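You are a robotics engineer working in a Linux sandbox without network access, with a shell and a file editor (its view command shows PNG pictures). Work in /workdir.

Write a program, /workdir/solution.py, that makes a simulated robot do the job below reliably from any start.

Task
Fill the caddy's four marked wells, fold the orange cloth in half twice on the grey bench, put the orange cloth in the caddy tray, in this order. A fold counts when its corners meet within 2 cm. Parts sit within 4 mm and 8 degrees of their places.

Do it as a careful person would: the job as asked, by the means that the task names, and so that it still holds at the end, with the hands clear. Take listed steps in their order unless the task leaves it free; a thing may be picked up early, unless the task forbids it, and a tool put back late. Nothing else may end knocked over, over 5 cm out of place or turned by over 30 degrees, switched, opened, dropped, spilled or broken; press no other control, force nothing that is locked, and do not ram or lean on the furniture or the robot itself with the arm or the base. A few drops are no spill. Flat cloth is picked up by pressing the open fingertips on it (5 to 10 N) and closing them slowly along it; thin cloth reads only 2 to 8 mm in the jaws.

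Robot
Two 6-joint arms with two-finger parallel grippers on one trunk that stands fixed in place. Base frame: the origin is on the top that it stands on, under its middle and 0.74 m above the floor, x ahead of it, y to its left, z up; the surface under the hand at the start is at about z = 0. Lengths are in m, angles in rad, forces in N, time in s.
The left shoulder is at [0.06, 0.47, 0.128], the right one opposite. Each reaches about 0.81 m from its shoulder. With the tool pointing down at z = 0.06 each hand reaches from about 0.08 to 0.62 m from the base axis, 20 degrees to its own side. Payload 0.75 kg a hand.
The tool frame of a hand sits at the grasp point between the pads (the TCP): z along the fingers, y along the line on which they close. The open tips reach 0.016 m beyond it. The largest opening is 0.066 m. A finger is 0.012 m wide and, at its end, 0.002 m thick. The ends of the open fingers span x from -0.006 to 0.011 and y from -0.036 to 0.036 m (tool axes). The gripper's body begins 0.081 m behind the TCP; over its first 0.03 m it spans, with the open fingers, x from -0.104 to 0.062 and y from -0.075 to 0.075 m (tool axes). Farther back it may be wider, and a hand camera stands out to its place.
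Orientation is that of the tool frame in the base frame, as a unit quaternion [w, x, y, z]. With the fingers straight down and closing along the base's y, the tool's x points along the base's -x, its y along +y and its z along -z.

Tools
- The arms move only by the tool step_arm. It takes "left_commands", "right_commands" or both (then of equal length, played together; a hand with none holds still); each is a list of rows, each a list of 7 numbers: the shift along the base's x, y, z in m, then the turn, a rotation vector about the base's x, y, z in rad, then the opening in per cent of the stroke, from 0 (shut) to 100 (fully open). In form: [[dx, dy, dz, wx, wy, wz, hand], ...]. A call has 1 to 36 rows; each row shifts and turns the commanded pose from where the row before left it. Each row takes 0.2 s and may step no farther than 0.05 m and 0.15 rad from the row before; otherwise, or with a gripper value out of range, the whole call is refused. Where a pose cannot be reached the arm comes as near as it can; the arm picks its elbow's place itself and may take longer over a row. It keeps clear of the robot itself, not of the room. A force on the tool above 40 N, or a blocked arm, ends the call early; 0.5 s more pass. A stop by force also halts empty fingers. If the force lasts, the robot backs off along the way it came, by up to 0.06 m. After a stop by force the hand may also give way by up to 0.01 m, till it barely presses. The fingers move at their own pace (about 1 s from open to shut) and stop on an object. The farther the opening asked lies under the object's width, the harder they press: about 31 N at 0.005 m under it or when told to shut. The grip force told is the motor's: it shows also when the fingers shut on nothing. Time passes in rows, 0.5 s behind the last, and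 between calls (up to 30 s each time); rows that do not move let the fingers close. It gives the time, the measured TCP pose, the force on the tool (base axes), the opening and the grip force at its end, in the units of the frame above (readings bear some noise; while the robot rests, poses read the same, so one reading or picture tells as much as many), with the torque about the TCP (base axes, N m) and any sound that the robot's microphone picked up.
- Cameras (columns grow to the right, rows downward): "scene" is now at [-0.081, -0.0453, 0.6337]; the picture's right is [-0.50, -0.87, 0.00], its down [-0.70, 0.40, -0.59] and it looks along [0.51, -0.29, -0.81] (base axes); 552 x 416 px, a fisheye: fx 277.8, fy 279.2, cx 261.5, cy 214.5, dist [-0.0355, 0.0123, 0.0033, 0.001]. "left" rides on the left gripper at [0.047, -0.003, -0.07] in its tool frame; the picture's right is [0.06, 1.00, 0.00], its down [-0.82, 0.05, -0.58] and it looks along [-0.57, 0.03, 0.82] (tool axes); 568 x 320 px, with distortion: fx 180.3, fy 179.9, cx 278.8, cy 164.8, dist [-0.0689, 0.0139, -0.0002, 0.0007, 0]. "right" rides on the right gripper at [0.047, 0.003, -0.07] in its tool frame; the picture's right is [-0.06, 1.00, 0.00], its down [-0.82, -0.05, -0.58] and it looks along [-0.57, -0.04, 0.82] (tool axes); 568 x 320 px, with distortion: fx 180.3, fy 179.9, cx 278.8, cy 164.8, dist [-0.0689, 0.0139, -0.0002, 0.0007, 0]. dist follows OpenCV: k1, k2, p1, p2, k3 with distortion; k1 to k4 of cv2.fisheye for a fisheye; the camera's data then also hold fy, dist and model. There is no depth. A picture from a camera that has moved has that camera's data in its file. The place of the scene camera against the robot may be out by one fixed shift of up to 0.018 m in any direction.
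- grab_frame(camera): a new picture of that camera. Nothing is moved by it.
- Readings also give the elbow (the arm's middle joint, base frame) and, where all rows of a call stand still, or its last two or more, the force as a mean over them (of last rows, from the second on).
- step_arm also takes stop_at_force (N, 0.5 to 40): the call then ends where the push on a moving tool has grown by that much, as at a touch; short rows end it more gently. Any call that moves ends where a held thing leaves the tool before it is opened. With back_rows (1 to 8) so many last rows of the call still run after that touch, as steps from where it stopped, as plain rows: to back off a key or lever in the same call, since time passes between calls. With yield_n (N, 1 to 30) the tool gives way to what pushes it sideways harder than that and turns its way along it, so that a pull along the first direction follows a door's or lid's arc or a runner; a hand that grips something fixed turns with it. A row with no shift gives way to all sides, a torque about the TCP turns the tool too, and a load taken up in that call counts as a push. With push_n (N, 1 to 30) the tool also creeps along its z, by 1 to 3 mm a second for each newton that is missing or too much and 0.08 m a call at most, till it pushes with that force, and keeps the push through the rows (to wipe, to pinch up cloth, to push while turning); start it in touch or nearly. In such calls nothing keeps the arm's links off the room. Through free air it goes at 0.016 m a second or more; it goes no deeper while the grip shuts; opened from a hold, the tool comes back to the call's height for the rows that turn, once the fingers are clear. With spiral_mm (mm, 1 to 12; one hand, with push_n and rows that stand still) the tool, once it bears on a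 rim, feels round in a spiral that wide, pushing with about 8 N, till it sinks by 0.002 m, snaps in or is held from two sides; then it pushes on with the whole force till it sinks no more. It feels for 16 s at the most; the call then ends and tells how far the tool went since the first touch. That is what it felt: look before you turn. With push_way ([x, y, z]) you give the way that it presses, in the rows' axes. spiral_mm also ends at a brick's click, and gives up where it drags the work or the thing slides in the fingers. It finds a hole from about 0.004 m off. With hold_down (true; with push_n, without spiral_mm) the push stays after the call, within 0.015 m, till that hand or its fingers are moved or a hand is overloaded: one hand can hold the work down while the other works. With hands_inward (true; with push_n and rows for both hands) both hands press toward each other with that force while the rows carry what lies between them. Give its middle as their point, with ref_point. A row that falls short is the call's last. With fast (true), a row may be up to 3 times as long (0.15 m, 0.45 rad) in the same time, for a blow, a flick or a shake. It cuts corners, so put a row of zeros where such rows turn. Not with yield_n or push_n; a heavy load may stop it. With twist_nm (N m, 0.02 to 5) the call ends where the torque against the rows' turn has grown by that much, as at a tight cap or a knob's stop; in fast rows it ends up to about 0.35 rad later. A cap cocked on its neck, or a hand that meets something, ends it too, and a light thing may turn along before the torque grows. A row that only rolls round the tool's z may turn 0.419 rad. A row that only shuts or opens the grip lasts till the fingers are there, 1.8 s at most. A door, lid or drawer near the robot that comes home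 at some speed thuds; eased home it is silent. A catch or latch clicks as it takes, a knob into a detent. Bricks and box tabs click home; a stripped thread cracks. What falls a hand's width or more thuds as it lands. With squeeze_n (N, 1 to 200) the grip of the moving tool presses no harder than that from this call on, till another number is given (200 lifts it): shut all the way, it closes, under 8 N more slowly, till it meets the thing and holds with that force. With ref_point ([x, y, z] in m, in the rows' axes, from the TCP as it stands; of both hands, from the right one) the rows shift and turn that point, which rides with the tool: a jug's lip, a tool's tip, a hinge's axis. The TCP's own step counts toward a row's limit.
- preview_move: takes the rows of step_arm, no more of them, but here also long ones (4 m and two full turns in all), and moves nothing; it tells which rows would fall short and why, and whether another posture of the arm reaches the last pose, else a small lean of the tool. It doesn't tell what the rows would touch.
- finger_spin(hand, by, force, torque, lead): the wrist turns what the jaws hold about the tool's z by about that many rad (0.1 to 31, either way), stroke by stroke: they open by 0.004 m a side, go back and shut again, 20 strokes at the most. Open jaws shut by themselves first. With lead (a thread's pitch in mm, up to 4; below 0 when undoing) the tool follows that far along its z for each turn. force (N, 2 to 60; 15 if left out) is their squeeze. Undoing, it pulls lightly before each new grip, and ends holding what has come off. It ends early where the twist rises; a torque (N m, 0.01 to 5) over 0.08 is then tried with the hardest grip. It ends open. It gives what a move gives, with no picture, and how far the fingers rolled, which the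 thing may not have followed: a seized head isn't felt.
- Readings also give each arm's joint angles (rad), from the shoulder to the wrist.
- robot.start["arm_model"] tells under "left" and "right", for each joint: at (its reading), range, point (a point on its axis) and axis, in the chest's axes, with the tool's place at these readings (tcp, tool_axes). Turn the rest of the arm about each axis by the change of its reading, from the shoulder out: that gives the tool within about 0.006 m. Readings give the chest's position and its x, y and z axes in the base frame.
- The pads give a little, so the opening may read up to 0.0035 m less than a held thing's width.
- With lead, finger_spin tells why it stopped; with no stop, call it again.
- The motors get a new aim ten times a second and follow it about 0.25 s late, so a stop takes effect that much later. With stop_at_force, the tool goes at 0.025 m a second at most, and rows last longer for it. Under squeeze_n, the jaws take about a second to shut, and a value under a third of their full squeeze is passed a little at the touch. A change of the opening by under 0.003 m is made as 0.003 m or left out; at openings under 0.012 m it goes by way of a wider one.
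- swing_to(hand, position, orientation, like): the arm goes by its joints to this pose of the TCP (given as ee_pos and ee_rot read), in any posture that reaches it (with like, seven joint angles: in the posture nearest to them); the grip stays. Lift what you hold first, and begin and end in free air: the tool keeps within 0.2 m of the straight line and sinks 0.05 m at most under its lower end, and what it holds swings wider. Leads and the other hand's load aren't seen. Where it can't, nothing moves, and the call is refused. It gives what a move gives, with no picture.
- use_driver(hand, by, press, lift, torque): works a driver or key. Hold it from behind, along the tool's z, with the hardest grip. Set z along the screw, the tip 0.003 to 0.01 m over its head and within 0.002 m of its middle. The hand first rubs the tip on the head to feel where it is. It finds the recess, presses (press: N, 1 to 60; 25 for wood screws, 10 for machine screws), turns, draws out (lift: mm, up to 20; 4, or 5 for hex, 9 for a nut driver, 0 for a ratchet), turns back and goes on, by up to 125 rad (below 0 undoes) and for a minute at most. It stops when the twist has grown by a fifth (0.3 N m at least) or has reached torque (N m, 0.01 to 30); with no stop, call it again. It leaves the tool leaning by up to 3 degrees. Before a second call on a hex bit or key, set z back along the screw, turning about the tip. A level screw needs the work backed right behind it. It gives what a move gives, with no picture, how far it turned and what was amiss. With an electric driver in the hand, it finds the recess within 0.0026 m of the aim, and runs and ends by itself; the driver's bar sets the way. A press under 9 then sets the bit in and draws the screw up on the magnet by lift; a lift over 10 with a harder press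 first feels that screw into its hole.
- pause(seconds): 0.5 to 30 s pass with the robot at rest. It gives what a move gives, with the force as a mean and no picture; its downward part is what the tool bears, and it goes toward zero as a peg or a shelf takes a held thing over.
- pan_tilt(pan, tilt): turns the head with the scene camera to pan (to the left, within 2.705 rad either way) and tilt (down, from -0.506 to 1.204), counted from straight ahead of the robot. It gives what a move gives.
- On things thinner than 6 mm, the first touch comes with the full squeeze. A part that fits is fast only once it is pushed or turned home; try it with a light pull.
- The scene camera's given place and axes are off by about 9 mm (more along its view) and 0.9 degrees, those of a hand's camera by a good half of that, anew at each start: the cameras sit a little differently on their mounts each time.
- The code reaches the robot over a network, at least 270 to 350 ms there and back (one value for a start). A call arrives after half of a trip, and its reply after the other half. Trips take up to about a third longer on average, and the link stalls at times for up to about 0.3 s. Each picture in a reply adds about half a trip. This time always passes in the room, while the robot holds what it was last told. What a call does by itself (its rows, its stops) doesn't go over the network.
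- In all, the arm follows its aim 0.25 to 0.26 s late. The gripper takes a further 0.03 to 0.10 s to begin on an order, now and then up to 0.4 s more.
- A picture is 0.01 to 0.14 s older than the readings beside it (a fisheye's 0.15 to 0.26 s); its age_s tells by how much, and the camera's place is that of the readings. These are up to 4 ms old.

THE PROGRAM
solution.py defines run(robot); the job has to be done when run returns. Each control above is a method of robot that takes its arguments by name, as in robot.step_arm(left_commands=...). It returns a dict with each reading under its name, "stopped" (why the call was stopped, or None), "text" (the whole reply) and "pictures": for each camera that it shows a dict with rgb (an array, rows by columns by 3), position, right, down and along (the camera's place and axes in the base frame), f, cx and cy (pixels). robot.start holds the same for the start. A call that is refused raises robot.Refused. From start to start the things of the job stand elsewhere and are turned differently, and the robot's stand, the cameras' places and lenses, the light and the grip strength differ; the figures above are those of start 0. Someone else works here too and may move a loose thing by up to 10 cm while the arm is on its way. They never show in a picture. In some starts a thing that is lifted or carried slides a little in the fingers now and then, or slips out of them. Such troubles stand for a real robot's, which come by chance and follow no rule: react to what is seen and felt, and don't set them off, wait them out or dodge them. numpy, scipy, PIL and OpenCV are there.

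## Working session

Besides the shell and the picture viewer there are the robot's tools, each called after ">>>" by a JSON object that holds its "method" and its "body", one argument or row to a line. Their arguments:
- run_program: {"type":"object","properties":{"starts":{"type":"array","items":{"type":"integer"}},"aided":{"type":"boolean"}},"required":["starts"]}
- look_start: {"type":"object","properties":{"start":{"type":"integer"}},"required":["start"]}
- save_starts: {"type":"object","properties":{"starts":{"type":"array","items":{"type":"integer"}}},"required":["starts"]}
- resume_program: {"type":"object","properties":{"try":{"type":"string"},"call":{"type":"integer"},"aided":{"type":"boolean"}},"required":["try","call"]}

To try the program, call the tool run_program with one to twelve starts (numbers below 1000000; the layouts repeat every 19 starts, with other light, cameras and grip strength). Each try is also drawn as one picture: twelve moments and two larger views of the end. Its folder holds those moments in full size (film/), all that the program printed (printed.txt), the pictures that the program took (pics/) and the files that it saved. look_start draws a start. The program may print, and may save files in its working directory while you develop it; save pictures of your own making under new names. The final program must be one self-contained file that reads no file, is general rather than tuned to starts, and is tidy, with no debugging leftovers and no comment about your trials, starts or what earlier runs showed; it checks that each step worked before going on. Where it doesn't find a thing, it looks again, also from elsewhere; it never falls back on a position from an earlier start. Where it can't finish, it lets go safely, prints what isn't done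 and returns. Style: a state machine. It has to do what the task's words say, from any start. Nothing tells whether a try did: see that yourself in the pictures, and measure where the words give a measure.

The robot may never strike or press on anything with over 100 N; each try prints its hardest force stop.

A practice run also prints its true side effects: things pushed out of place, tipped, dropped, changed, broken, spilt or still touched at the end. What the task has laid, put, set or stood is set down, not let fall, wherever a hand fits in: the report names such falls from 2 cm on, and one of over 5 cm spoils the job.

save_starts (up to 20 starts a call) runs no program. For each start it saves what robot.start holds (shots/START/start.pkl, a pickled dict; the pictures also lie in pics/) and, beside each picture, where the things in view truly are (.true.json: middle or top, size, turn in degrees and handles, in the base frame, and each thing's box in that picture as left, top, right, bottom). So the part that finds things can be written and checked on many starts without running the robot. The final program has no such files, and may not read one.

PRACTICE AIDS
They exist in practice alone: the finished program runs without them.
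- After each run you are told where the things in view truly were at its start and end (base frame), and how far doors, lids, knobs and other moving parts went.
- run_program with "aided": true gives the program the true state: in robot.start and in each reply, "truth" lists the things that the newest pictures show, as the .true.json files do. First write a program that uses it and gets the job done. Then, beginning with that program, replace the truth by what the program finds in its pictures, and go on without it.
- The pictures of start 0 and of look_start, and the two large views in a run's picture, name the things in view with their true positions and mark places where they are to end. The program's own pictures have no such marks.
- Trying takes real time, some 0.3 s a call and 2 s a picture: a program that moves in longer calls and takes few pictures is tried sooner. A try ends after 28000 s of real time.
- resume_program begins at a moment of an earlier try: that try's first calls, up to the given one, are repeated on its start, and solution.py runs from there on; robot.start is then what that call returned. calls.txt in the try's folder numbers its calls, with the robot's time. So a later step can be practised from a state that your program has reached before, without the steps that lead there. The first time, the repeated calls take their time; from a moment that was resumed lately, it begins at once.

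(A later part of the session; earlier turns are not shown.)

```bash
cd /workdir; grep -v '^T ' runs/076_start14/log.txt | cut -c1-200 | sed -n '230,900p' | grep -E 'STATE|OFFSET|see_caddy|see_held|in_well|locate|plan|!!|caddy|SETBACK|setback|stopped' | head -210
```

```text
#109 == STATE release_part 228.7 swab tube
#111 == STATE survey 233.2 swab tube
#114 overview caddy 0.8094476182613275
#114 in_well spray bottle 0.7437022875126723
#114 in_well lens brush 0.31329113425940847
#114 locate lens brush 0.2406511601108478 Pose(foot=array([ 0.3527,  0.2114, -0.    ]), axis=array([0., 0., 1.]))
#114 in_well swab tube 0.05514457983345835
#114 locate swab tube 1.019689748920416 Pose(foot=array([ 0.3416,  0.0474, -0.    ]), axis=array([0., 0., 1.]))
#114 in_well air duster 0.04332524801350932
#114 locate air duster 0.7780898729781431 Pose(foot=array([ 0.25  , -0.0042,  0.    ]), axis=array([0., 0., 1.]))
#114 == STATE choose_part 239.0 swab tube
#114 plan swab tube 2.1383092793480025 right Pose(foot=array([ 0.4206, -0.1936,  0.004 ]), axis=array([0., 0., 1.]))
#114 == STATE approach_part 239.0 swab tube
#118 == STATE grip_part 251.7 swab tube
#122 == STATE carry_part 258.3 swab tube
#124 see_held 0.61 [19.4  0.  48.6] -> [22.4  3.  48.1] [-19.2  -3.3 -53.9]
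#126 see_held 0.86 [22.4  3.  48.1] -> [24.3  2.9 47. ] [-19.9  -4.  -53.6]
#126 caddy search 0.48387480257220217 [-0.006   0.009  -0.0085]
#128 see_held 0.91 [24.3  2.9 47. ] -> [24.3  2.9 47. ] [-19.9  -4.  -53.6]
#128 caddy search 0.2812795172894803 [ 0.003 -0.003  0.   ]
#128 see_caddy 68 [ 0.3804 -0.1699  0.0263] [ 2.8 -2.8]
#129 == STATE align_part 272.2 swab tube
#130 see_held 0.96 [24.3  2.9 47. ] -> [24.3  2.9 47. ] [-19.9  -4.  -53.6]
#130 see_caddy 60 [ 0.3861 -0.1726  0.0275] [ 3.7 -3.5]
#130 OFFSET [-3.4 -7.  29.4] [-0.7 -1.8]
#133 see_held 0.95 [24.3  2.9 47. ] -> [24.3  2.9 47. ] [-19.9  -4.  -53.6]
#133 see_caddy 55 [ 0.3886 -0.1737  0.0288] [ 3.8 -3.7]
#133 OFFSET [-2.1 -3.1  3.8] [0.2 0. ]
#137 see_held 0.92 [24.3  2.9 47. ] -> [24.3  2.9 47. ] [-19.9  -4.  -53.6]
#137 see_caddy 56 [ 0.3891 -0.1737  0.029 ] [ 3.9 -3.7]
#137 OFFSET [ 1.  -1.8  2.9] [-0.1 -0. ]
#141 see_held 0.97 [24.3  2.9 47. ] -> [24.3  2.9 47. ] [-19.9  -4.  -53.6]
#141 see_caddy 54 [ 0.3893 -0.1732  0.0291] [ 4.  -3.8]
#141 OFFSET [1.8 0.2 5.1] [-0.  -0.4]
#145 see_held 0.96 [24.3  2.9 47. ] -> [24.3  2.9 47. ] [-19.9  -4.  -53.6]
#145 see_caddy 55 [ 0.3889 -0.1732  0.029 ] [ 4.  -3.8]
#145 OFFSET [-2.1  0.5  5.1] [-0.1 -0.2]
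#149 see_held 0.97 [24.3  2.9 47. ] -> [24.3  2.9 47. ] [-19.9  -4.  -53.6]
#149 see_caddy 56 [ 0.3885 -0.1733  0.0284] [ 4.1 -3.8]
#149 OFFSET [-1.6 -1.6  5.6] [ 0.1 -0.5]
#152 == STATE seat_part 314.6 swab tube
#153 STOP stopped in row 4 (right hand): it sank and bears again, or is held from two sides; the commanded pose is now the measured one
#154 see_held 0.4 [24.3  2.9 47. ] -> [34.4  1.9 42.7] [-31.4  -2.7 -47.9]
#154 see_caddy 37 [ 0.3904 -0.1753  0.0289] [ 4.1 -3.7]
#154 OFFSET [  6.9  -6.4 -21.5] [-11.1   5.7]
#155 == STATE align_part 335.6 swab tube
#156 see_held 0.54 [34.4  1.9 42.7] -> [32.7  0.4 44.7] [-30.9  -1.1 -48.2]
#156 see_caddy 54 [ 0.3846 -0.1759  0.0282] [ 4.2 -4.1]
#156 OFFSET [ 5.  -2.4  8.5] [-12.6   4.4]
#161 see_held 0.79 [32.7  0.4 44.7] -> [32.4  0.2 45. ] [-30.9  -0.6 -48.3]
#161 see_caddy 47 [ 0.3876 -0.1774  0.0293] [ 4.4 -4.3]
#161 OFFSET [-1.1 -1.5  3.9] [ 0.6 -2. ]
#165 see_held 0.72 [32.4  0.2 45. ] -> [32.4  0.2 45. ] [-30.9  -0.6 -48.3]
#165 see_caddy 50 [ 0.3876 -0.1764  0.0298] [ 4.5 -4.4]
#165 OFFSET [-0.   0.2  4.9] [-0.  0.]
#165 == STATE seat_part 350.2 swab tube
#167 see_held 0.77 [32.4  0.2 45. ] -> [32.4  0.2 42.9] [-31.1  -0.4 -48.1]
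#167 see_caddy 51 [ 0.3886 -0.1772  0.0299] [ 4.6 -4.4]
#167 OFFSET [-2.7  1.6 -1.6] [ 0.7 -0.8]
#168 == STATE align_part 355.4 swab tube
#169 see_held 0.79 [32.4  0.2 42.9] -> [32.1  0.1 43.7] [-30.8  -0.2 -48.3]
#169 see_caddy 67 [ 0.3865 -0.1757  0.0296] [ 4.9 -4.4]
#169 OFFSET [ 3.2 -4.8 17.3] [-1.2  0.5]
#173 see_held 0.85 [32.1  0.1 43.7] -> [32.1  0.1 43.7] [-30.8  -0.2 -48.3]
#173 see_caddy 51 [ 0.3874 -0.1766  0.0295] [ 4.9 -4.4]
#173 OFFSET [-2.1 -0.4  6.2] [-0.3 -0.6]
#177 see_held 0.84 [32.1  0.1 43.7] -> [32.1  0.1 43.7] [-30.8  -0.2 -48.3]
#177 see_caddy 50 [ 0.3881 -0.1767  0.0296] [ 4.9 -4.4]
#177 OFFSET [ 0.6 -0.9  3.6] [-0.3 -0.7]
#177 == STATE seat_part 370.8 swab tube
#179 see_held 0.88 [32.1  0.1 43.7] -> [31.6  0.7 40.5] [-30.6  -1.  -48.4]
#179 see_caddy 50 [ 0.3882 -0.1767  0.0298] [ 4.9 -4.4]
#179 OFFSET [-5.3  0.9 -0.1] [ 1.  -0.1]
#180 == STATE align_part 392.2 swab tube
#181 see_held 0.93 [31.6  0.7 40.5] -> [31.6  0.7 40.5] [-30.6  -1.  -48.4]
#181 see_caddy 59 [ 0.3863 -0.1744  0.0306] [ 4.9 -4.3]
#181 OFFSET [ 3.5  3.2 22. ] [-0.9  1.2]
#184 see_held 0.94 [31.6  0.7 40.5] -> [31.6  0.7 40.5] [-30.6  -1.  -48.4]
#184 see_caddy 50 [ 0.3877 -0.1769  0.0297] [ 4.9 -4.3]
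#184 OFFSET [-3.2 -1.5  6. ] [ 0.2 -0.2]
#186 see_held 0.94 [31.6  0.7 40.5] -> [31.6  0.7 40.5] [-30.6  -1.  -48.4]
#186 see_caddy 50 [ 0.3879 -0.1767  0.0294] [ 4.9 -4.3]
#186 OFFSET [-0.7 -0.3  4.5] [ 0.4 -0.3]
#186 == STATE seat_part 400.4 swab tube
#188 see_held 0.62 [31.6  0.7 40.5] -> [32.7  0.8 38.6] [-33.8  -0.8 -46.2]
#188 see_caddy 48 [ 0.3888 -0.1769  0.0298] [ 5.  -4.4]
#188 OFFSET [-1.8  1.8 -0.3] [-1.7  1. ]
#189 == STATE align_part 405.7 swab tube
#190 see_held 0.75 [32.7  0.8 38.6] -> [35.   0.5 37.5] [-35.8  -0.8 -44.8]
#190 see_caddy 58 [ 0.3827 -0.1792  0.0295] [ 4.9 -4.6]
#190 OFFSET [ 4.5 -3.1 14.9] [-6.4  4.3]
#195 see_held 0.71 [35.   0.5 37.5] -> [35.   0.5 37.5] [-35.8  -0.8 -44.8]
#195 see_caddy 49 [ 0.3852 -0.1813  0.0302] [ 5.  -4.7]
#195 OFFSET [-1.1 -1.7  5.1] [ 1.2 -1.3]
#200 see_held 0.81 [35.   0.5 37.5] -> [35.   0.5 37.5] [-35.8  -0.8 -44.8]
#200 see_caddy 49 [ 0.3851 -0.1808  0.0305] [ 5.1 -4.7]
#200 OFFSET [-0.8  0.5  5.2] [-0.2 -0.2]
#200 == STATE seat_part 422.7 swab tube
#201 STOP stopped in row 4 (right hand): it sank and bears again, or is held from two sides; the commanded pose is now the measured one
#202 see_held 0.29 [35.   0.5 37.5] -> [41.4  0.2 31.3] [-43.3  -0.2 -37.5]
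#202 see_caddy 35 [ 0.3874 -0.1835  0.031 ] [ 5.  -4.6]
#202 OFFSET [  5.6  -2.5 -21.4] [-8.7  4.5]
#203 == STATE align_part 439.5 swab tube
#204 see_held 0.77 [41.4  0.2 31.3] -> [39.1  0.2 33.2] [-42.1  -0.2 -38.8]
#204 see_caddy 52 [ 0.3811 -0.1831  0.0301] [ 5.1 -4.8]
#204 OFFSET [ 2.2  1.  11.7] [-8.3  3.7]
#209 see_held 0.74 [39.1  0.2 33.2] -> [39.1  0.2 33.2] [-42.1  -0.2 -38.8]
#209 see_caddy 1 [ 0.3815 -0.1826  0.0315] [ 5.2 -5. ]
#209 OFFSET [-1.5  2.3  6.1] [ 1.4 -1.3]
#214 see_held 0.73 [39.1  0.2 33.2] -> [39.1  0.2 33.2] [-42.1  -0.2 -38.8]
#214 see_caddy 43 [ 0.3846 -0.185   0.0319] [ 5.2 -4.9]
#214 OFFSET [-1.9 -3.   3.1] [-0.1  0. ]
#218 see_held 0.76 [39.1  0.2 33.2] -> [39.1  0.2 33.2] [-42.1  -0.2 -38.8]
#218 see_caddy 41 [ 0.3842 -0.1842  0.032 ] [ 5.2 -5. ]
#218 OFFSET [-0.4 -0.5  7. ] [-0.3  0.1]
#218 == STATE seat_part 465.1 swab tube
#220 see_held 0.7 [39.1  0.2 33.2] -> [40.2  0.4 31.8] [-43.6  -0.5 -37.1]
#220 see_caddy 42 [ 0.3859 -0.1849  0.0326] [ 5.2 -5. ]
#220 OFFSET [-0.7  0.9 -2.2] [-1.2  1. ]
#221 == STATE align_part 470.3 swab tube
#222 see_held 0.81 [40.2  0.4 31.8] -> [40.2  0.4 31.8] [-43.6  -0.5 -37.1]
#222 see_caddy 52 [ 0.3789 -0.1856  0.0314] [ 5.2 -5.1]
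#222 OFFSET [ 2.9 -0.9 17.6] [-3.5  2.8]
#227 see_held 0.72 [40.2  0.4 31.8] -> [40.2  0.4 31.8] [-43.6  -0.5 -37.1]
#227 see_caddy 41 [ 0.382  -0.1883  0.0323] [ 5.1 -5.2]
#227 OFFSET [-3.9 -4.7  4.5] [ 1.1 -1.2]
#230 see_held 0.74 [40.2  0.4 31.8] -> [40.2  0.4 31.8] [-43.6  -0.5 -37.1]
#230 see_caddy 40 [ 0.3829 -0.1883  0.033 ] [ 5.1 -5.3]
#230 OFFSET [ 0.  -0.9  3.7] [ 0.9 -1.2]
#230 == STATE seat_part 484.0 swab tube
#232 see_held 0.19 [40.2  0.4 31.8] -> [40.2  0.4 31.8] [-43.6  -0.5 -37.1]
#232 see_caddy 15 [ 0.3832 -0.1885  0.0329] [ 5.  -5.2]
#232 OFFSET [ 10.   -2.8 -24.5] [ 2.4 -1.9]
#233 == STATE align_part 507.1 swab tube
#234 see_held 0.55 [40.2  0.4 31.8] -> [40.1  0.2 30.9] [-43.9  -0.4 -36.8]
#234 see_caddy 24 [ 0.3681 -0.1997  0.03  ] [ 5.  -6.6]
#234 OFFSET [ 4.5 -4.7  0.2] [-1.7 -0. ]
#238 see_held 0.78 [40.1  0.2 30.9] -> [40.1  0.2 30.9] [-43.9  -0.4 -36.8]
#238 see_caddy 25 [ 0.3672 -0.1985  0.0311] [ 4.9 -6.5]
#238 OFFSET [1.1 1.9 4.6] [-0.4 -1.1]
#241 see_held 0.7 [40.1  0.2 30.9] -> [40.1  0.2 30.9] [-43.9  -0.4 -36.8]
#241 see_caddy 24 [ 0.3661 -0.1987  0.0311] [ 4.9 -6.5]
#241 OFFSET [-1.8  0.8  6.5] [-0.5 -1. ]
#244 see_held 0.73 [40.1  0.2 30.9] -> [40.1  0.2 30.9] [-43.9  -0.4 -36.8]
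#244 see_caddy 27 [ 0.3658 -0.1989  0.0316] [ 4.8 -6.4]
#244 OFFSET [-1.5  1.   5.1] [-0.6 -1. ]
#248 see_held 0.78 [40.1  0.2 30.9] -> [40.1  0.2 30.9] [-43.9  -0.4 -36.8]
#248 see_caddy 30 [ 0.3655 -0.1995  0.0317] [ 4.7 -6.4]
#248 OFFSET [-1.9 -0.3  5. ] [-0.4 -1.1]
#252 see_held 0.75 [40.1  0.2 30.9] -> [40.1  0.2 30.9] [-43.9  -0.4 -36.8]
#252 see_caddy 33 [ 0.3653 -0.1995  0.0318] [ 4.7 -6.3]
#252 OFFSET [-1.3  0.   5.4] [-0.5 -1.1]
#252 == STATE seat_part 542.5 swab tube
#254 see_held 0.64 [40.1  0.2 30.9] -> [40.1  0.2 30.9] [-43.9  -0.4 -36.8]
#254 see_caddy 29 [ 0.3664 -0.2007  0.032 ] [ 4.6 -6.2]
#254 OFFSET [-7.4  1.6 -0.4] [ 1.5 -1.3]
#255 == STATE align_part 548.0 swab tube
#256 see_held 0.65 [40.1  0.2 30.9] -> [40.1  0.2 30.9] [-43.9  -0.4 -36.8]
#256 see_caddy 55 [ 0.3631 -0.1982  0.0317] [ 4.7 -5.9]
#256 OFFSET [ 2.6 -4.3 17.5] [-1.   0.5]
#259 see_held 0.72 [40.1  0.2 30.9] -> [40.1  0.2 30.9] [-43.9  -0.4 -36.8]
#259 see_caddy 38 [ 0.3647 -0.2001  0.032 ] [ 4.6 -5.8]
#259 OFFSET [-2.6 -1.7  6. ] [ 0.1 -0.9]
#263 see_held 0.76 [40.1  0.2 30.9] -> [40.1  0.2 30.9] [-43.9  -0.4 -36.8]
#263 see_caddy 36 [ 0.365  -0.2001  0.0326] [ 4.6 -5.7]
#263 OFFSET [ 1.  -0.4  4.9] [-0.1 -0.7]
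#263 == STATE seat_part 562.9 swab tube
#264 STOP stopped in row 4 (right hand): it sank and bears again, or is held from two sides; the commanded pose is now the measured one
#265 see_held 0.26 [40.1  0.2 30.9] -> [40.1  0.2 30.9] [-43.9  -0.4 -36.8]
#265 see_caddy 6 [ 0.3651 -0.2001  0.0324] [ 4.6 -5.6]
#265 OFFSET [  2.5   4.5 -23.5] [ 0.7 -0.8]
#266 == STATE align_part 571.1 swab tube
#267 see_held 0.74 [40.1  0.2 30.9] -> [40.9  0.5 29.8] [-45.2  -0.7 -35.2]
#267 see_caddy 45 [ 0.3638 -0.2003  0.0326] [ 4.6 -5.6]
#267 OFFSET [ 3.2 -0.9  9. ] [-1.6  0.8]
#272 see_held 0.78 [40.9  0.5 29.8] -> [40.9  0.5 29.8] [-45.2  -0.7 -35.2]
#272 see_caddy 38 [ 0.3653 -0.2021  0.0328] [ 4.6 -5.6]
#272 OFFSET [-2.8 -2.8  3.8] [ 1.2 -0.8]
#274 see_held 0.79 [40.9  0.5 29.8] -> [40.9  0.5 29.8] [-45.2  -0.7 -35.2]
#274 see_caddy 34 [ 0.3657 -0.202   0.0332] [ 4.6 -5.6]
#274 OFFSET [-0.1 -0.9  3.4] [ 1.  -0.9]
#274 == STATE seat_part 585.1 swab tube
#276 see_held 0.48 [40.9  0.5 29.8] -> [40.9  0.5 29.8] [-45.2  -0.7 -35.2]
#276 see_caddy 38 [ 0.3674 -0.2046  0.0335] [ 4.5 -5.4]
#276 OFFSET [ -0.5  -0.6 -13.1] [ 1.1 -0.7]
#277 == STATE release_part 590.2 swab tube
#279 == STATE survey 593.8 swab tube
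#282 overview caddy 0.7290032910279295
#282 in_well spray bottle 0.7637198986811363
#282 in_well lens brush 0.19510424037071808
#282 locate lens brush 0.23833858313001602 Pose(foot=array([ 0.3532,  0.2107, -0.    ]), axis=array([0., 0., 1.]))
#282 in_well swab tube 0.9431565163607913
#282 in_well air duster 0.056432732132841015
#282 locate air duster 0.7731296553714456 Pose(foot=array([ 0.25  , -0.0042,  0.    ]), axis=array([0., 0., 1.]))
#282 == STATE choose_part 599.0 swab tube
#282 plan air duster 0.30650689673872467 right Pose(foot=array([ 0.3746, -0.2769,  0.004 ]), axis=array([0., 0., 1.]))
#282 == STATE approach_part 599.0 air duster
#286 == STATE grip_part 610.9 air duster
#289 == STATE carry_part 616.7 air duster
#291 see_held 0.82 [15.2  0.  59. ] -> [14.5  3.5 57.8] [-11.2  -4.2 -56. ]
#293 see_held 0.88 [14.5  3.5 57.8] -> [14.5  3.5 57.8] [-11.2  -4.2 -56. ]
#293 caddy search 0.4189878588083717 [ 0.009   0.012  -0.0169]
#293 see_caddy 31 [ 0.3383 -0.2493  0.0314] [ 1.9 -0.9]
#294 == STATE align_part 631.5 air duster
#295 see_held 0.83 [14.5  3.5 57.8] -> [14.5  3.5 57.8] [-11.2  -4.2 -56. ]
#295 see_caddy 20 [ 0.3413 -0.2488  0.0323] [ 2.3 -1.3]
#295 OFFSET [ 0.5 -2.1 30.2] [ 0.4 -0.7]
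#299 see_held 0.68 [14.5  3.5 57.8] -> [14.5  3.5 57.8] [-11.2  -4.2 -56. ]
#299 see_caddy 8 [ 0.3419 -0.2505  0.0321] [ 2.3 -1.3]
#299 OFFSET [ 0.7 -0.7  4.2] [ 0.3 -0.7]
```

```bash
cd /workdir; ls runs/076_start14 | head -20; ls runs/076_start14 | wc -l; ls runs/076_start14/*_d* | sed -n '1,200p' | xargs -n1 basename | tr '\n' ' '; cat dev/p7_dbg.py; cat dev/p2_vision.py
```

```text
calls.txt
d0005.jpg
d0007.jpg
d0012.jpg
d0014.jpg
d0016.jpg
d0018.jpg
d0022.jpg
d0027.jpg
d0031.jpg
d0035.jpg
d0037.jpg
d0045.jpg
d0047.jpg
d0052.jpg
d0054.jpg
d0064.jpg
d0066.jpg
d0071.jpg
d0073.jpg
107
import time, pickle  #D
np.set_printoptions(precision=4, suppress=True, linewidth=220)  #D
DBG = dict(n=0, file=None, truth=None, count=0)  #D
def log(*a):  #D
    DBG["file"] = DBG["file"] or open("log.txt", "w")  #D
    print(f"#{DBG['n']}", *a, file=DBG["file"], flush=True)  #D
def draw(view, pixels, save=False, colour=(0, 255, 255), k=2):  #D
    if not hasattr(view, "im"): view.im = cv2.resize(np.uint8(np.clip(view.rgb * 170, 0, 255))[..., ::-1].copy(), None, fx=k, fy=k, interpolation=cv2.INTER_CUBIC)  #D
    for p in np.clip(pixels, -999, 999): cv2.circle(view.im, (int((p[0] + .5) * k), int((p[1] + .5) * k)), 1, colour, -1)  #D
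    cv2.imwrite(f"d{DBG['n']:04d}.jpg", view.im)  #D
def keep(name, image): cv2.imwrite(f"{name}{DBG['n']:04d}.jpg", image)  #D
class Spy:  #D
    def __init__(s, robot): s.r, s.start, s.Refused, s.f = robot, robot.start, robot.Refused, open("data.pkl", "wb"); DBG["truth"] = robot.start.get("truth"); s.fix()  #D
    def fix(s):  #D
        if "left" not in (s.start.get("pictures") or {}) or "right" not in s.start["pictures"] or "left_ee_pos" not in s.start:  #D
            s.start = dict(s.pause(seconds=0.5)); s.start["pictures"] = {h: s.grab_frame(camera=h)["pictures"][h] for h in HANDS}  #D
    def __getattr__(s, name):  #D
        def call(**k):  #D
            r = getattr(s.r, name)(**k); DBG["n"] += 1  #D
            if r.get("truth"): DBG["truth"] = r["truth"]  #D
            q = {a: v for a, v in r.items() if a != "pictures"}; q["pictures"] = {c: {a: v for a, v in p.items() if a != "rgb"} for c, p in (r.get("pictures") or {}).items()}  #D
            pickle.dump(dict(n=DBG["n"], name=name, k=k, r=q), s.f); s.f.flush()  #D
            return r  #D
        return call  #D
def truth(name="orange cloth"): return next((t for t in DBG["truth"] or [] if t["name"] == name), None)  #D
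def show(outline, corners=(), marks=(), name="c"):  #D
    plan = outline.plan; k = 420 / plan.size; im = cv2.resize(np.uint8(np.clip(plan.lay(outline.view, outline.view.rgb) * 170, 0, 255))[..., ::-1].transpose(1, 0, 2)[::-1, ::-1].copy(), None, fx=k, fy=k, interpolation=cv2.INTER_CUBIC)  #D
    px = lambda p: tuple(int(v) for v in (plan.size - 0.5 - plan.cells(p)[::-1]) * k)  #D
    for i, c in enumerate(corners):  #D
        cv2.line(im, px(c.tip), px(c.tip - 0.015 * c.inward), (255, 0, 0), 1); cv2.putText(im, f"{c.score:.2f}"[1:], px(c.tip - 0.02 * c.inward), 0, 0.4, (255, 0, 0), 1)  #D
    for m in marks: cv2.circle(im, px(m), 4, (0, 0, 255), 1)  #D
    t = truth()  #D
    if t:  #D
        for i, c in enumerate(t["own_corners"]): cv2.putText(im, str(i), tuple(np.add(px(np.array(c)), (-4, 4))), 0, 0.4, (0, 110, 0), 1)  #D
        log("TRUTH", t["lies_open"], np.array(t["own_corners"]).ravel())  #D
    keep(name, im)  #D
def snap(view, name): keep(name, cv2.cvtColor(np.uint8(np.clip(view.rgb * 170, 0, 255)), cv2.COLOR_RGB2BGR))  #D
def T(tag):  #D
    t = truth()  #D
    if t:  #D
        c = np.array(t["own_corners"]); d = np.linalg.norm(c[:, None] - c, axis=2) * 1000  #D
        log("T", tag, t["lies_open"], t["top_z"], " ".join(str(np.round(1000 * p).astype(int)) for p in c), "meet", sorted(int(d[i, j]) for i in range(4) for j in range(i) if d[i, j] < 70))  #D
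def near_truth(p):  #D
    t = truth()  #D
    if t:  #D
        c = np.array(t["own_corners"]) - p; i = np.linalg.norm(c, axis=1).argmin(); return int(i), np.round(1000 * c[i]).astype(int)  #D
# ---------------------------------------------------------------- the fingers

# Outline of a finger in tool axes, y counted from its pad: outer bend, tip corners, inner root.
FINGER = np.array([[22, 20.2, -39.3], [7.8, 1.2, 16.3], [7.8, 0.6, 16.3], [-1.6, 0.6, 16.3], [-20, 5.3, -46]]) / 1000
FINGER_ROOT = np.array([[19.5, 5.3, -39], [29, 5.6, -49], [29, 34, -52]]) / 1000


def finger_offset(view, tcp, axes, gap):
    """By how much (tool axes) the fingers appear shifted in a hand camera's picture: its mounting error."""
    points, normals = [], []
    for side in (-1, 1):
        corners = (FINGER + [0, gap / 2, 0]) * [1, side, 1]
        for a, b, away, far in ((1, 0, [1, side, 0], 0.7), (2, 3, [0, -side, 0], 0.85), (3, 4, [0, -side, 0], 0.4)):
            line = corners[a] + (corners[b] - corners[a]) * np.linspace(0.1 * far, far, 12)[:, None]
            points.append(tcp + line @ axes.T)
            normals.append(view.normals(points[-1], axes @ unit(corners[b] - corners[a]), axes @ away)[1])
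    points, normals, light = np.vstack(points), np.vstack(normals), np.log(view.val + 0.15)
    best = np.zeros(3)
    for step, width in ((0.002, 2.5), (0.0005, 1.0)):
        shifts = best + step * (np.indices((19, 19, 19)).reshape(3, -1).T - 9)
        pixels = view.project(points + (shifts @ axes.T)[:, None])
        contrast = view.sample(light, pixels + width * normals) - view.sample(light, pixels - width * normals)
        score = np.clip(contrast, -0.5, 0.9).mean(1)
        best = shifts[score.argmax()]
    return best, score.max()


def finger_cover(view, tcp, axes, gap):
    """The pixels of a hand camera's picture that its own fingers may cover."""
    cover = np.zeros((view.height, view.width), np.uint8)
    for side in (-1, 1):
        corners = (np.vstack([FINGER, FINGER_ROOT]) + [0, gap / 2, 0]) * [1, side, 1]
        pixels = view.project(tcp + corners @ axes.T)
        rim = view.width / 2 * (1 + side)
        outline = np.vstack([pixels, [[rim, pixels[0, 1]], [rim, view.height], [pixels[4, 0], view.height]]])
        cv2.fillConvexPoly(cover, np.int32(hull(outline)), 1)
    return cv2.dilate(cover, np.ones((7, 7), np.uint8)) > 0


# ---------------------------------------------------------------- the four parts

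Pose = namedtuple("Pose", "foot axis")


def frame(axis):
    """Axes whose third one is the given one."""
    across = unit(np.cross(axis, np.eye(3)[np.abs(axis).argmin()]))
    return np.c_[across, np.cross(axis, across), axis]


class Part:
    """A turned shape with bands of colour. A profile row holds a height and a radius in mm, and the colour above."""

    def __init__(self, name, well, grip, marks, profile):
        self.name, self.well, self.grip, self.marks = name, well, grip, marks
        self.z, self.r = (np.array([row[i] for row in profile]) / 1000 for i in (0, 1))
        self.colours = np.array([row[2] for row in profile])
        self.bands = np.r_[0, np.cumsum(self.colours[1:-1] != self.colours[:-2]), -1]
        self.height, self.radius = self.z[-1], self.r.max()
        self.width = 2 * np.interp(grip, self.z, self.r)

    def cast(self, pose, origin, rays):
        """The row of the profile that each ray meets, or -1 where it passes by."""
        axes = frame(pose.axis)
        o, d = (origin - pose.foot) @ axes, (rays @ axes)[:, None]
        slope = np.diff(self.r) / np.diff(self.z)
        radius = self.r[:-1] + slope * (o[2] - self.z[:-1])
        a = d[..., 0] ** 2 + d[..., 1] ** 2 - (slope * d[..., 2]) ** 2 + 1e-15
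        b = o[0] * d[..., 0] + o[1] * d[..., 1] - slope * d[..., 2] * radius
        square = b * b - a * (o[0] ** 2 + o[1] ** 2 - radius ** 2)
        far = (-b + np.array([-1, 1])[:, None, None] * np.sqrt(np.abs(square))) / a
        z = o[2] + far * d[..., 2]
        far = np.where((square > 0) & (far > 0) & (z >= self.z[:-1]) & (z <= self.z[1:]), far, np.inf).min(0)
        return np.where(np.isfinite(far.min(1)), far.argmin(1), -1)

    def cover(self, view, pose, margin=0.0):
        """The pixels that the part takes up in a picture."""
        points = np.vstack([(r + margin) * ring(16) + z * UP for z, r in zip(self.z, self.r)])
        pixels = view.project(pose.foot + points @ frame(pose.axis).T).clip(-2000, 2000)
        return cv2.fillConvexPoly(np.zeros((view.height, view.width), np.uint8), np.int32(hull(pixels)), 1) > 0

    def edges(self, view, pose):
        """Points (own axes) on the outline and between bands: pixels, normals, colours before and behind."""
        axes = frame(pose.axis)
        eye = (view.origin - pose.foot) @ axes
        points, tangents, away = [], [], []
        for z, r in zip(self.z[1:-1], self.r[1:-1]):
            around = ring(int(r * 1800) + 2)
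            points.append(r * around + z * UP)
            tangents.append(np.cross(UP, around))
            away.append(around)
        for z0, z1, r0, r1 in zip(self.z, self.z[1:], self.r, self.r[1:]):
            cosine = (r0 + (r1 - r0) / (z1 - z0) * (eye[2] - z0)) / np.hypot(eye[0], eye[1])
            along = np.arange(0.002, z1 - z0 - 0.001, 0.002)[:, None]
            for side in (-1, 1) if abs(cosine) < 1 else ():
                out = way(bearing(eye) + side * np.arccos(cosine))
                tangent = UP + out * (r1 - r0) / (z1 - z0)
                points.append(r0 * out + z0 * UP + along * tangent)
                tangents.append(np.tile(unit(tangent), (len(along), 1)))
                away.append(np.tile(out, (len(along), 1)))
        points, tangents, away = np.vstack(points), np.vstack(tangents), np.vstack(away)
        pixels, normals = view.normals(pose.foot + points @ axes.T, tangents @ axes.T, away @ axes.T)
        inner, outer = (self.colours[self.cast(pose, view.origin, view.rays(pixels + s * normals))]
                        for s in (-0.3, 0.3))
        keep = (inner != outer) & (inner != "") & view.inside(pixels, 3)
        return points[keep], pixels[keep], normals[keep], inner[keep], outer[keep]

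    def template(self, view, pose):
        """Points across the line of sight through the part and round it, with the band that each should show."""
        middle = pose.foot + pose.axis * self.height / 2
        grid = 0.003 * (np.indices((43, 43)).reshape(2, -1).T - 21)
        points = middle + grid @ frame(unit(middle - view.origin))[:, :2].T
        bands = self.bands[self.cast(pose, view.origin, unit(points - view.origin))]
        near = cv2.dilate(np.uint8(bands >= 0).reshape(43, 43), np.ones((5, 5), np.uint8)).ravel() > 0
        return points[near], bands[near]

    def slide(self, view, pose, half, step):
        """Shifts the part over the bench to where its colours fit the picture best; gives that fit (1 at best)."""
        points, bands = self.template(view, pose)
        count = 2 * int(half / step) + 1
        shifts = np.c_[step * (np.indices((count, count)).reshape(2, -1).T - count // 2), np.zeros(count ** 2)]

        def mean_of(image, band):
            chosen = points[bands == band]
            pixels = view.project(chosen[::len(chosen) // 45 + 1] + shifts[:, None])
            seen = view.sample(view.free, pixels)
            return (view.sample(image, pixels) * seen).sum(1) / np.maximum(seen.sum(1), 0.5 * pixels.shape[1])

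        light = np.minimum(view.val * (1 - view.sat), 1.4)
        around = mean_of(np.maximum(light, 0.8), -1)
        score, total = np.zeros(len(shifts)), 1e-6
        for band in range(self.bands.max() + 1):
            colour, size = self.colours[self.bands == band][0], (bands == band).sum()
            if size > 8:
                share = mean_of(view.mask(colour, 0.7), band)
                if colour == "white":
                    share *= 1 + np.clip(mean_of(light, band) - around, -0.2, 0.2)
                weight = np.sqrt(min(size, 60)) * (1.0 if colour in self.marks else 0.5)
                score, total = score + weight * np.log(share + 0.03), total + weight
        score = np.exp(score / total) * (1 - mean_of(np.any([view.mask(mark) for mark in self.marks], 0), -1))
        return score.max(), Pose(pose.foot + shifts[score.argmax()], pose.axis)

    def search(self, view, doubt, lying=False):
        """Tries every patch of the part's colour; gives the best fit, less doubt(place), and its pose."""
        band = self.colours[:-1] == self.marks[0]
        along = np.average((self.z[1:] + self.z[:-1])[band] / 2, weights=np.diff(self.z)[band])
        _, _, stats, middles = cv2.connectedComponentsWithStats(np.uint8(view.mask(self.marks[0]) & view.free))
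        best = (0.0, None)
        for area, middle in zip(stats[1:, cv2.CC_STAT_AREA], middles[1:]):
            spot = view.on_plane(middle, self.radius if lying else along)[0]
            pixel = np.linalg.norm(spot - view.origin) / view.focal[0]
            if area * pixel ** 2 > 8e-5 and 0 < spot[0] < WALL_X and doubt(spot) < 1:
                poses = [Pose(spot - along * axis, axis) for axis in (ring(24) if lying else [UP])]
                _, rough = max((self.slide(view, pose, 0.032, 0.004) for pose in poses), key=first)
                score, pose = self.slide(view, rough, 0.006, 0.001)
                best = max(best, (score - doubt(spot), pose), key=first)
        return best

    def match(self, view, pose, reach):
        points, pixels, normals, inner, outer = self.edges(view, pose)
        if len(points) == 0:
            return points, pixels, normals, np.zeros(0, bool)
        found, fall = view.snap(view.rgb, pixels, normals, reach)
        good = fall > 0.07
        for colour in set(self.colours) - {""}:
            before, behind = (view.holds(view.mask(colour, 0.5), found + s * normals) for s in (-2.5, 2.5))
            good &= np.where(inner == colour, before, True) & np.where(outer == colour, behind, True)
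        free = view.holds(view.free, pixels) & view.holds(view.free, found)
        return points[free], found[free], normals[free], good[free]

    def agreement(self, view, pose):
        """The share of the part's edges that the picture shows where the pose has them."""
        points, found, _, good = self.match(view, pose, 2)
        misses = np.linalg.norm(view.project(pose.foot + points @ frame(pose.axis).T) - found, axis=1)
        return (good & (misses < 1.0)).sum() / max(len(good), 40)

    def fit(self, view, pose, prior):
        """Fits the edges, with prior(pose) as further residuals; gives the share that agree, and the pose."""
        for reach in (8, 5, 3, 2):
            points, found, normals, good = self.match(view, pose, reach)
            if good.sum() < 20:
                return 0.0, pose
            axes, middle = frame(pose.axis), pose.foot + pose.axis * self.height / 2
            arms, found, normals = (points[good] - UP * self.height / 2) @ axes.T, found[good], normals[good]

            def moved(x):
                tilt = turn(axes[:, :2] @ x[3:])
                axis = tilt @ axes[:, 2]
                return Pose(middle + x[:3] - axis * self.height / 2, axis), middle + x[:3] + arms @ tilt.T

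            def misses(x):
                return ((view.project(moved(x)[1]) - found) * normals).sum(1)

            pose = moved(robust_fit(misses, lambda x: prior(moved(x)[0]), 5, reach))[0]
        return self.agreement(view, pose), pose


def robust_fit(misses, prior, count, reach):
    """A few Gauss-Newton steps on pixel misses that may hold outliers, and on residuals that hold none."""
    x = np.zeros(count)
    for scale in (reach, reach / 2, reach / 4, reach / 5):
        weights = 0.4 / np.sqrt(1 + (misses(x) / max(scale, 0.5)) ** 2)
        rows = np.array([np.r_[weights * misses(x + dx), prior(x + dx)]
                         for dx in np.vstack([np.zeros(count), 1e-5 * np.eye(count)])])
        x = x - np.linalg.lstsq((rows[1:] - rows[0]).T / 1e-5, rows[0], rcond=None)[0]
    return x


PARTS = (
    Part("spray bottle", 0, 0.055, ("blue",), [
        (-0.1, 0, "blue"), (0, 15.1, "blue"), (1.5, 16.6, "blue"), (31.8, 16.6, "white"), (58.4, 16.6, "blue"),
        (65.3, 16.6, "blue"), (74.5, 10.2, "white"), (85.8, 10.2, "white"), (85.9, 6.7, "white"),
        (99.9, 6.7, "white"), (100, 0, "")]),
    Part("lens brush", 1, 0.051, ("brown", "black"), [
        (-0.1, 0, "black"), (0, 9.2, "black"), (1.5, 10.7, "black"), (53.5, 10.7, "black"), (54.3, 9.2, "white"),
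        (67.8, 9.2, "white"), (67.9, 8.2, "brown"), (89.5, 11.5, "brown"), (95.7, 6.5, "brown"), (95.8, 0, "")]),
    Part("swab tube", 2, 0.052, ("green",), [
        (-0.1, 0, "white"), (0, 12.4, "white"), (1.5, 13.6, "white"), (66.9, 13.6, "green"), (67, 14.2, "green"),
        (79.6, 14.2, "green"), (80.5, 13.2, "green"), (80.6, 0, "")]),
    Part("air duster", 3, 0.060, ("red",), [
        (-0.1, 0, "red"), (0, 16.7, "red"), (1.5, 18.2, "red"), (35.6, 18.2, "white"), (66.1, 18.2, "red"),
        (78, 18.2, "red"), (86.6, 10.7, "black"), (89.5, 10.7, "black"), (89.6, 5.8, "black"),
        (99.9, 5.8, "black"), (100, 0, "")]),
)


# ---------------------------------------------------------------- the caddy

class Caddy:
    """The caddy's pose. Its x runs along the wells, its y from the tray to the wells; the origin is on the bench."""

    HALF_X, HALF_Y, BLOCK_Y, TOP, WALL, FLOOR = 0.1, 0.1225, 0.0675, 0.028, 0.021, 0.004
    WELLS = np.array([[x, 0.0984, 0.028] for x in (-0.0742, -0.0252, 0.0209, 0.0731)])
    RADII = (0.0179, 0.0124, 0.0150, 0.0194)
    TRAY = np.array([0.0, -0.0275, 0.004])

    def __init__(self, origin, axes):
        self.origin, self.axes, self.yaw = origin, axes, bearing(axes[:, 0])

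    def at(self, local):
        return self.origin + np.asarray(local) @ self.axes.T

    def local(self, points):
        return (points - self.origin) @ self.axes

    def seat(self, part):
        """The pose of a part that stands in its well."""
        return Pose(self.at(level(self.WELLS[part.well], self.FLOOR)), self.axes[:, 2])

    def mouth(self, view, part):
        """The pixels that show the inside of a part's well."""
        pixels = view.project(self.at(self.WELLS[part.well] + (self.RADII[part.well] + 0.003) * ring(16)))
        cover = np.zeros((view.height, view.width), np.uint8)
        return cv2.fillConvexPoly(cover, np.int32(hull(pixels.clip(-2000, 2000))), 1) > 0

    def outline(self, z=0.0, margin=0.0):
        return self.at([[x * (self.HALF_X + margin), y * (self.HALF_Y + margin), z]
                        for x, y in ((-1, -1), (1, -1), (1, 1), (-1, 1))])

    @classmethod
    def search(cls, view, middle, yaws, spread, laden=False):
        """Matches the teal outline and the dark wells from above; gives the fit (1 at best) and the caddy.

        A laden caddy has the cloth in its tray."""
        teal = view.mask("teal") & view.free
        if teal.sum() < 300:
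            return 0.0, None
        wide, tight = Plan(middle, 0.18 + spread, 0.003, cls.TOP), Plan(middle, 0.18, 0.003, cls.TOP)
        body = wide.lay(view, 1.0 * (teal | view.mask("orange") & laden) - (view.mask("white") & view.free))
        dark = wide.lay(view, teal & (view.val < 0.6 * np.percentile(view.val[teal], 70)))
        best = (0.0, None)
        for yaw in yaws:
            guess = cls(level(middle), turn(yaw * UP))
            corners = np.vstack([guess.outline(), guess.outline(cls.TOP)])
            shape = tight.fill(hull(view.origin + (corners - view.origin) * (
                (cls.TOP - view.origin[2]) / (corners[:, 2:] - view.origin[2]))))
            wells = sum(tight.fill(guess.at(c + r * ring(20))) for c, r in zip(cls.WELLS, cls.RADII))
            score = (cv2.matchTemplate(body, np.float32(shape), cv2.TM_CCORR)
                     + 3 * cv2.matchTemplate(dark, np.float32(wells - 0.05 * shape), cv2.TM_CCORR))
            _, top, _, cell = cv2.minMaxLoc(score / (shape.sum() + 3 * wells.sum()))
            if top > best[0]:
                best = (top, cls(level(wide.place(np.array(cell) + tight.size // 2)), guess.axes))
        return best

    def edges(self, eye):
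        """Points on the top edges (own axes), the way that leads off each, and what is seen beyond it."""
        around = ring(36)
        points = [c + r * around for c, r in zip(self.WELLS, self.RADII)]
        away, beyond = [-around] * 4, ["well"] * 4 * len(around)
        x, y, block = self.HALF_X, self.HALF_Y, self.BLOCK_Y
        sides = [([-x, y], [x, y], self.TOP, 40), ([x, -y - 0.001], [-x, -y - 0.001], self.WALL, 14),
                 ([-x, block], [-x, y], self.TOP, 12), ([x, y], [x, block], self.TOP, 12),
                 ([-x, -y], [-x, 0.05], self.WALL, 14), ([x, 0.05], [x, -y], self.WALL, 14)]
        for a, b, z, count in sides:
            a, b = level(a, z), level(b, z)
            out = np.cross(UP, unit(b - a))
            if (eye - a) @ out < 0 or z == self.TOP:
                points.append(a + (b - a) * np.linspace(0.06, 0.94, count)[:, None])
                away.append(np.tile(out, (count, 1)))
                beyond += ["bench" if (eye - a) @ out < 0 else "side"] * count
        return np.vstack(points), np.vstack(away), np.array(beyond)

    def match(self, view, reach):
        points, away, beyond = self.edges(self.local(view.origin))
        pixels, normals = view.normals(self.at(points), np.cross(UP, away) @ self.axes.T, away @ self.axes.T)
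        teal, found, good = view.mask("teal", 0.7), pixels.copy(), np.zeros(len(points), bool)
        for kind, signal, least, behind, step in (("well", view.rgb[..., 1], 0.05, view.val < 0.6, 1.0),
                                                  ("bench", -view.rgb[..., 0], 0.1, view.mask("white"), 4.0),
                                                  ("side", view.rgb, 0.05, teal, 2.5)):
            these = beyond == kind
            if these.any():
                found[these], fall = view.snap(signal, pixels[these], normals[these], reach)
                good[these] = (fall > least) & view.holds(behind, found[these] + step * normals[these])
        good &= view.holds(teal, found - 2.5 * normals) & view.inside(pixels, 3)
        good &= view.holds(view.free, pixels) & view.holds(view.free, found + normals)
        return points[good], found[good], normals[good]

    def fit(self, view, well, leeway):
        """Fits the edges, the given well being off by about leeway; gives the number that agree, and the caddy."""
        caddy, pivot = self, self.WELLS[well]
        for reach in (10, 7, 5, 3, 2) if leeway > 0.003 else (5, 3, 2):
            points, found, normals = caddy.match(view, reach)
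            if len(points) < 8:
                return 0, self

            def moved(x):
                axes = turn(x[3:]) @ caddy.axes
                return Caddy(caddy.at(pivot) + x[:3] - axes @ pivot, axes)

            def misses(x):
                return ((view.project(moved(x).at(points)) - found) * normals).sum(1)

            def prior(x):
                other = moved(x)
                return np.r_[other.at(pivot) - self.at(pivot), 0.2 * turn_between(self.axes, other.axes)] / leeway

            shift = robust_fit(misses, prior, 6, reach)
            agree, caddy = (np.abs(misses(shift)) < 0.8).sum(), moved(shift)
        return agree, caddy
ls: cannot access 'runs/076_start14/*_d*': No such file or directory
basename: missing operand
Try 'basename --help' for more information.
```

```bash
cd /workdir; python - <<'E'
import cv2, numpy as np
ims=[cv2.imread(f'runs/076_start14/d{n:04d}.jpg') for n in (130,149,154,165)]
ims=[im[80:640,250:900] for im in ims]
cv2.imwrite('tmp/a.png', np.vstack([np.hstack(ims[:2]),np.hstack(ims[2:])]))
E
```

```text
(no output)
```

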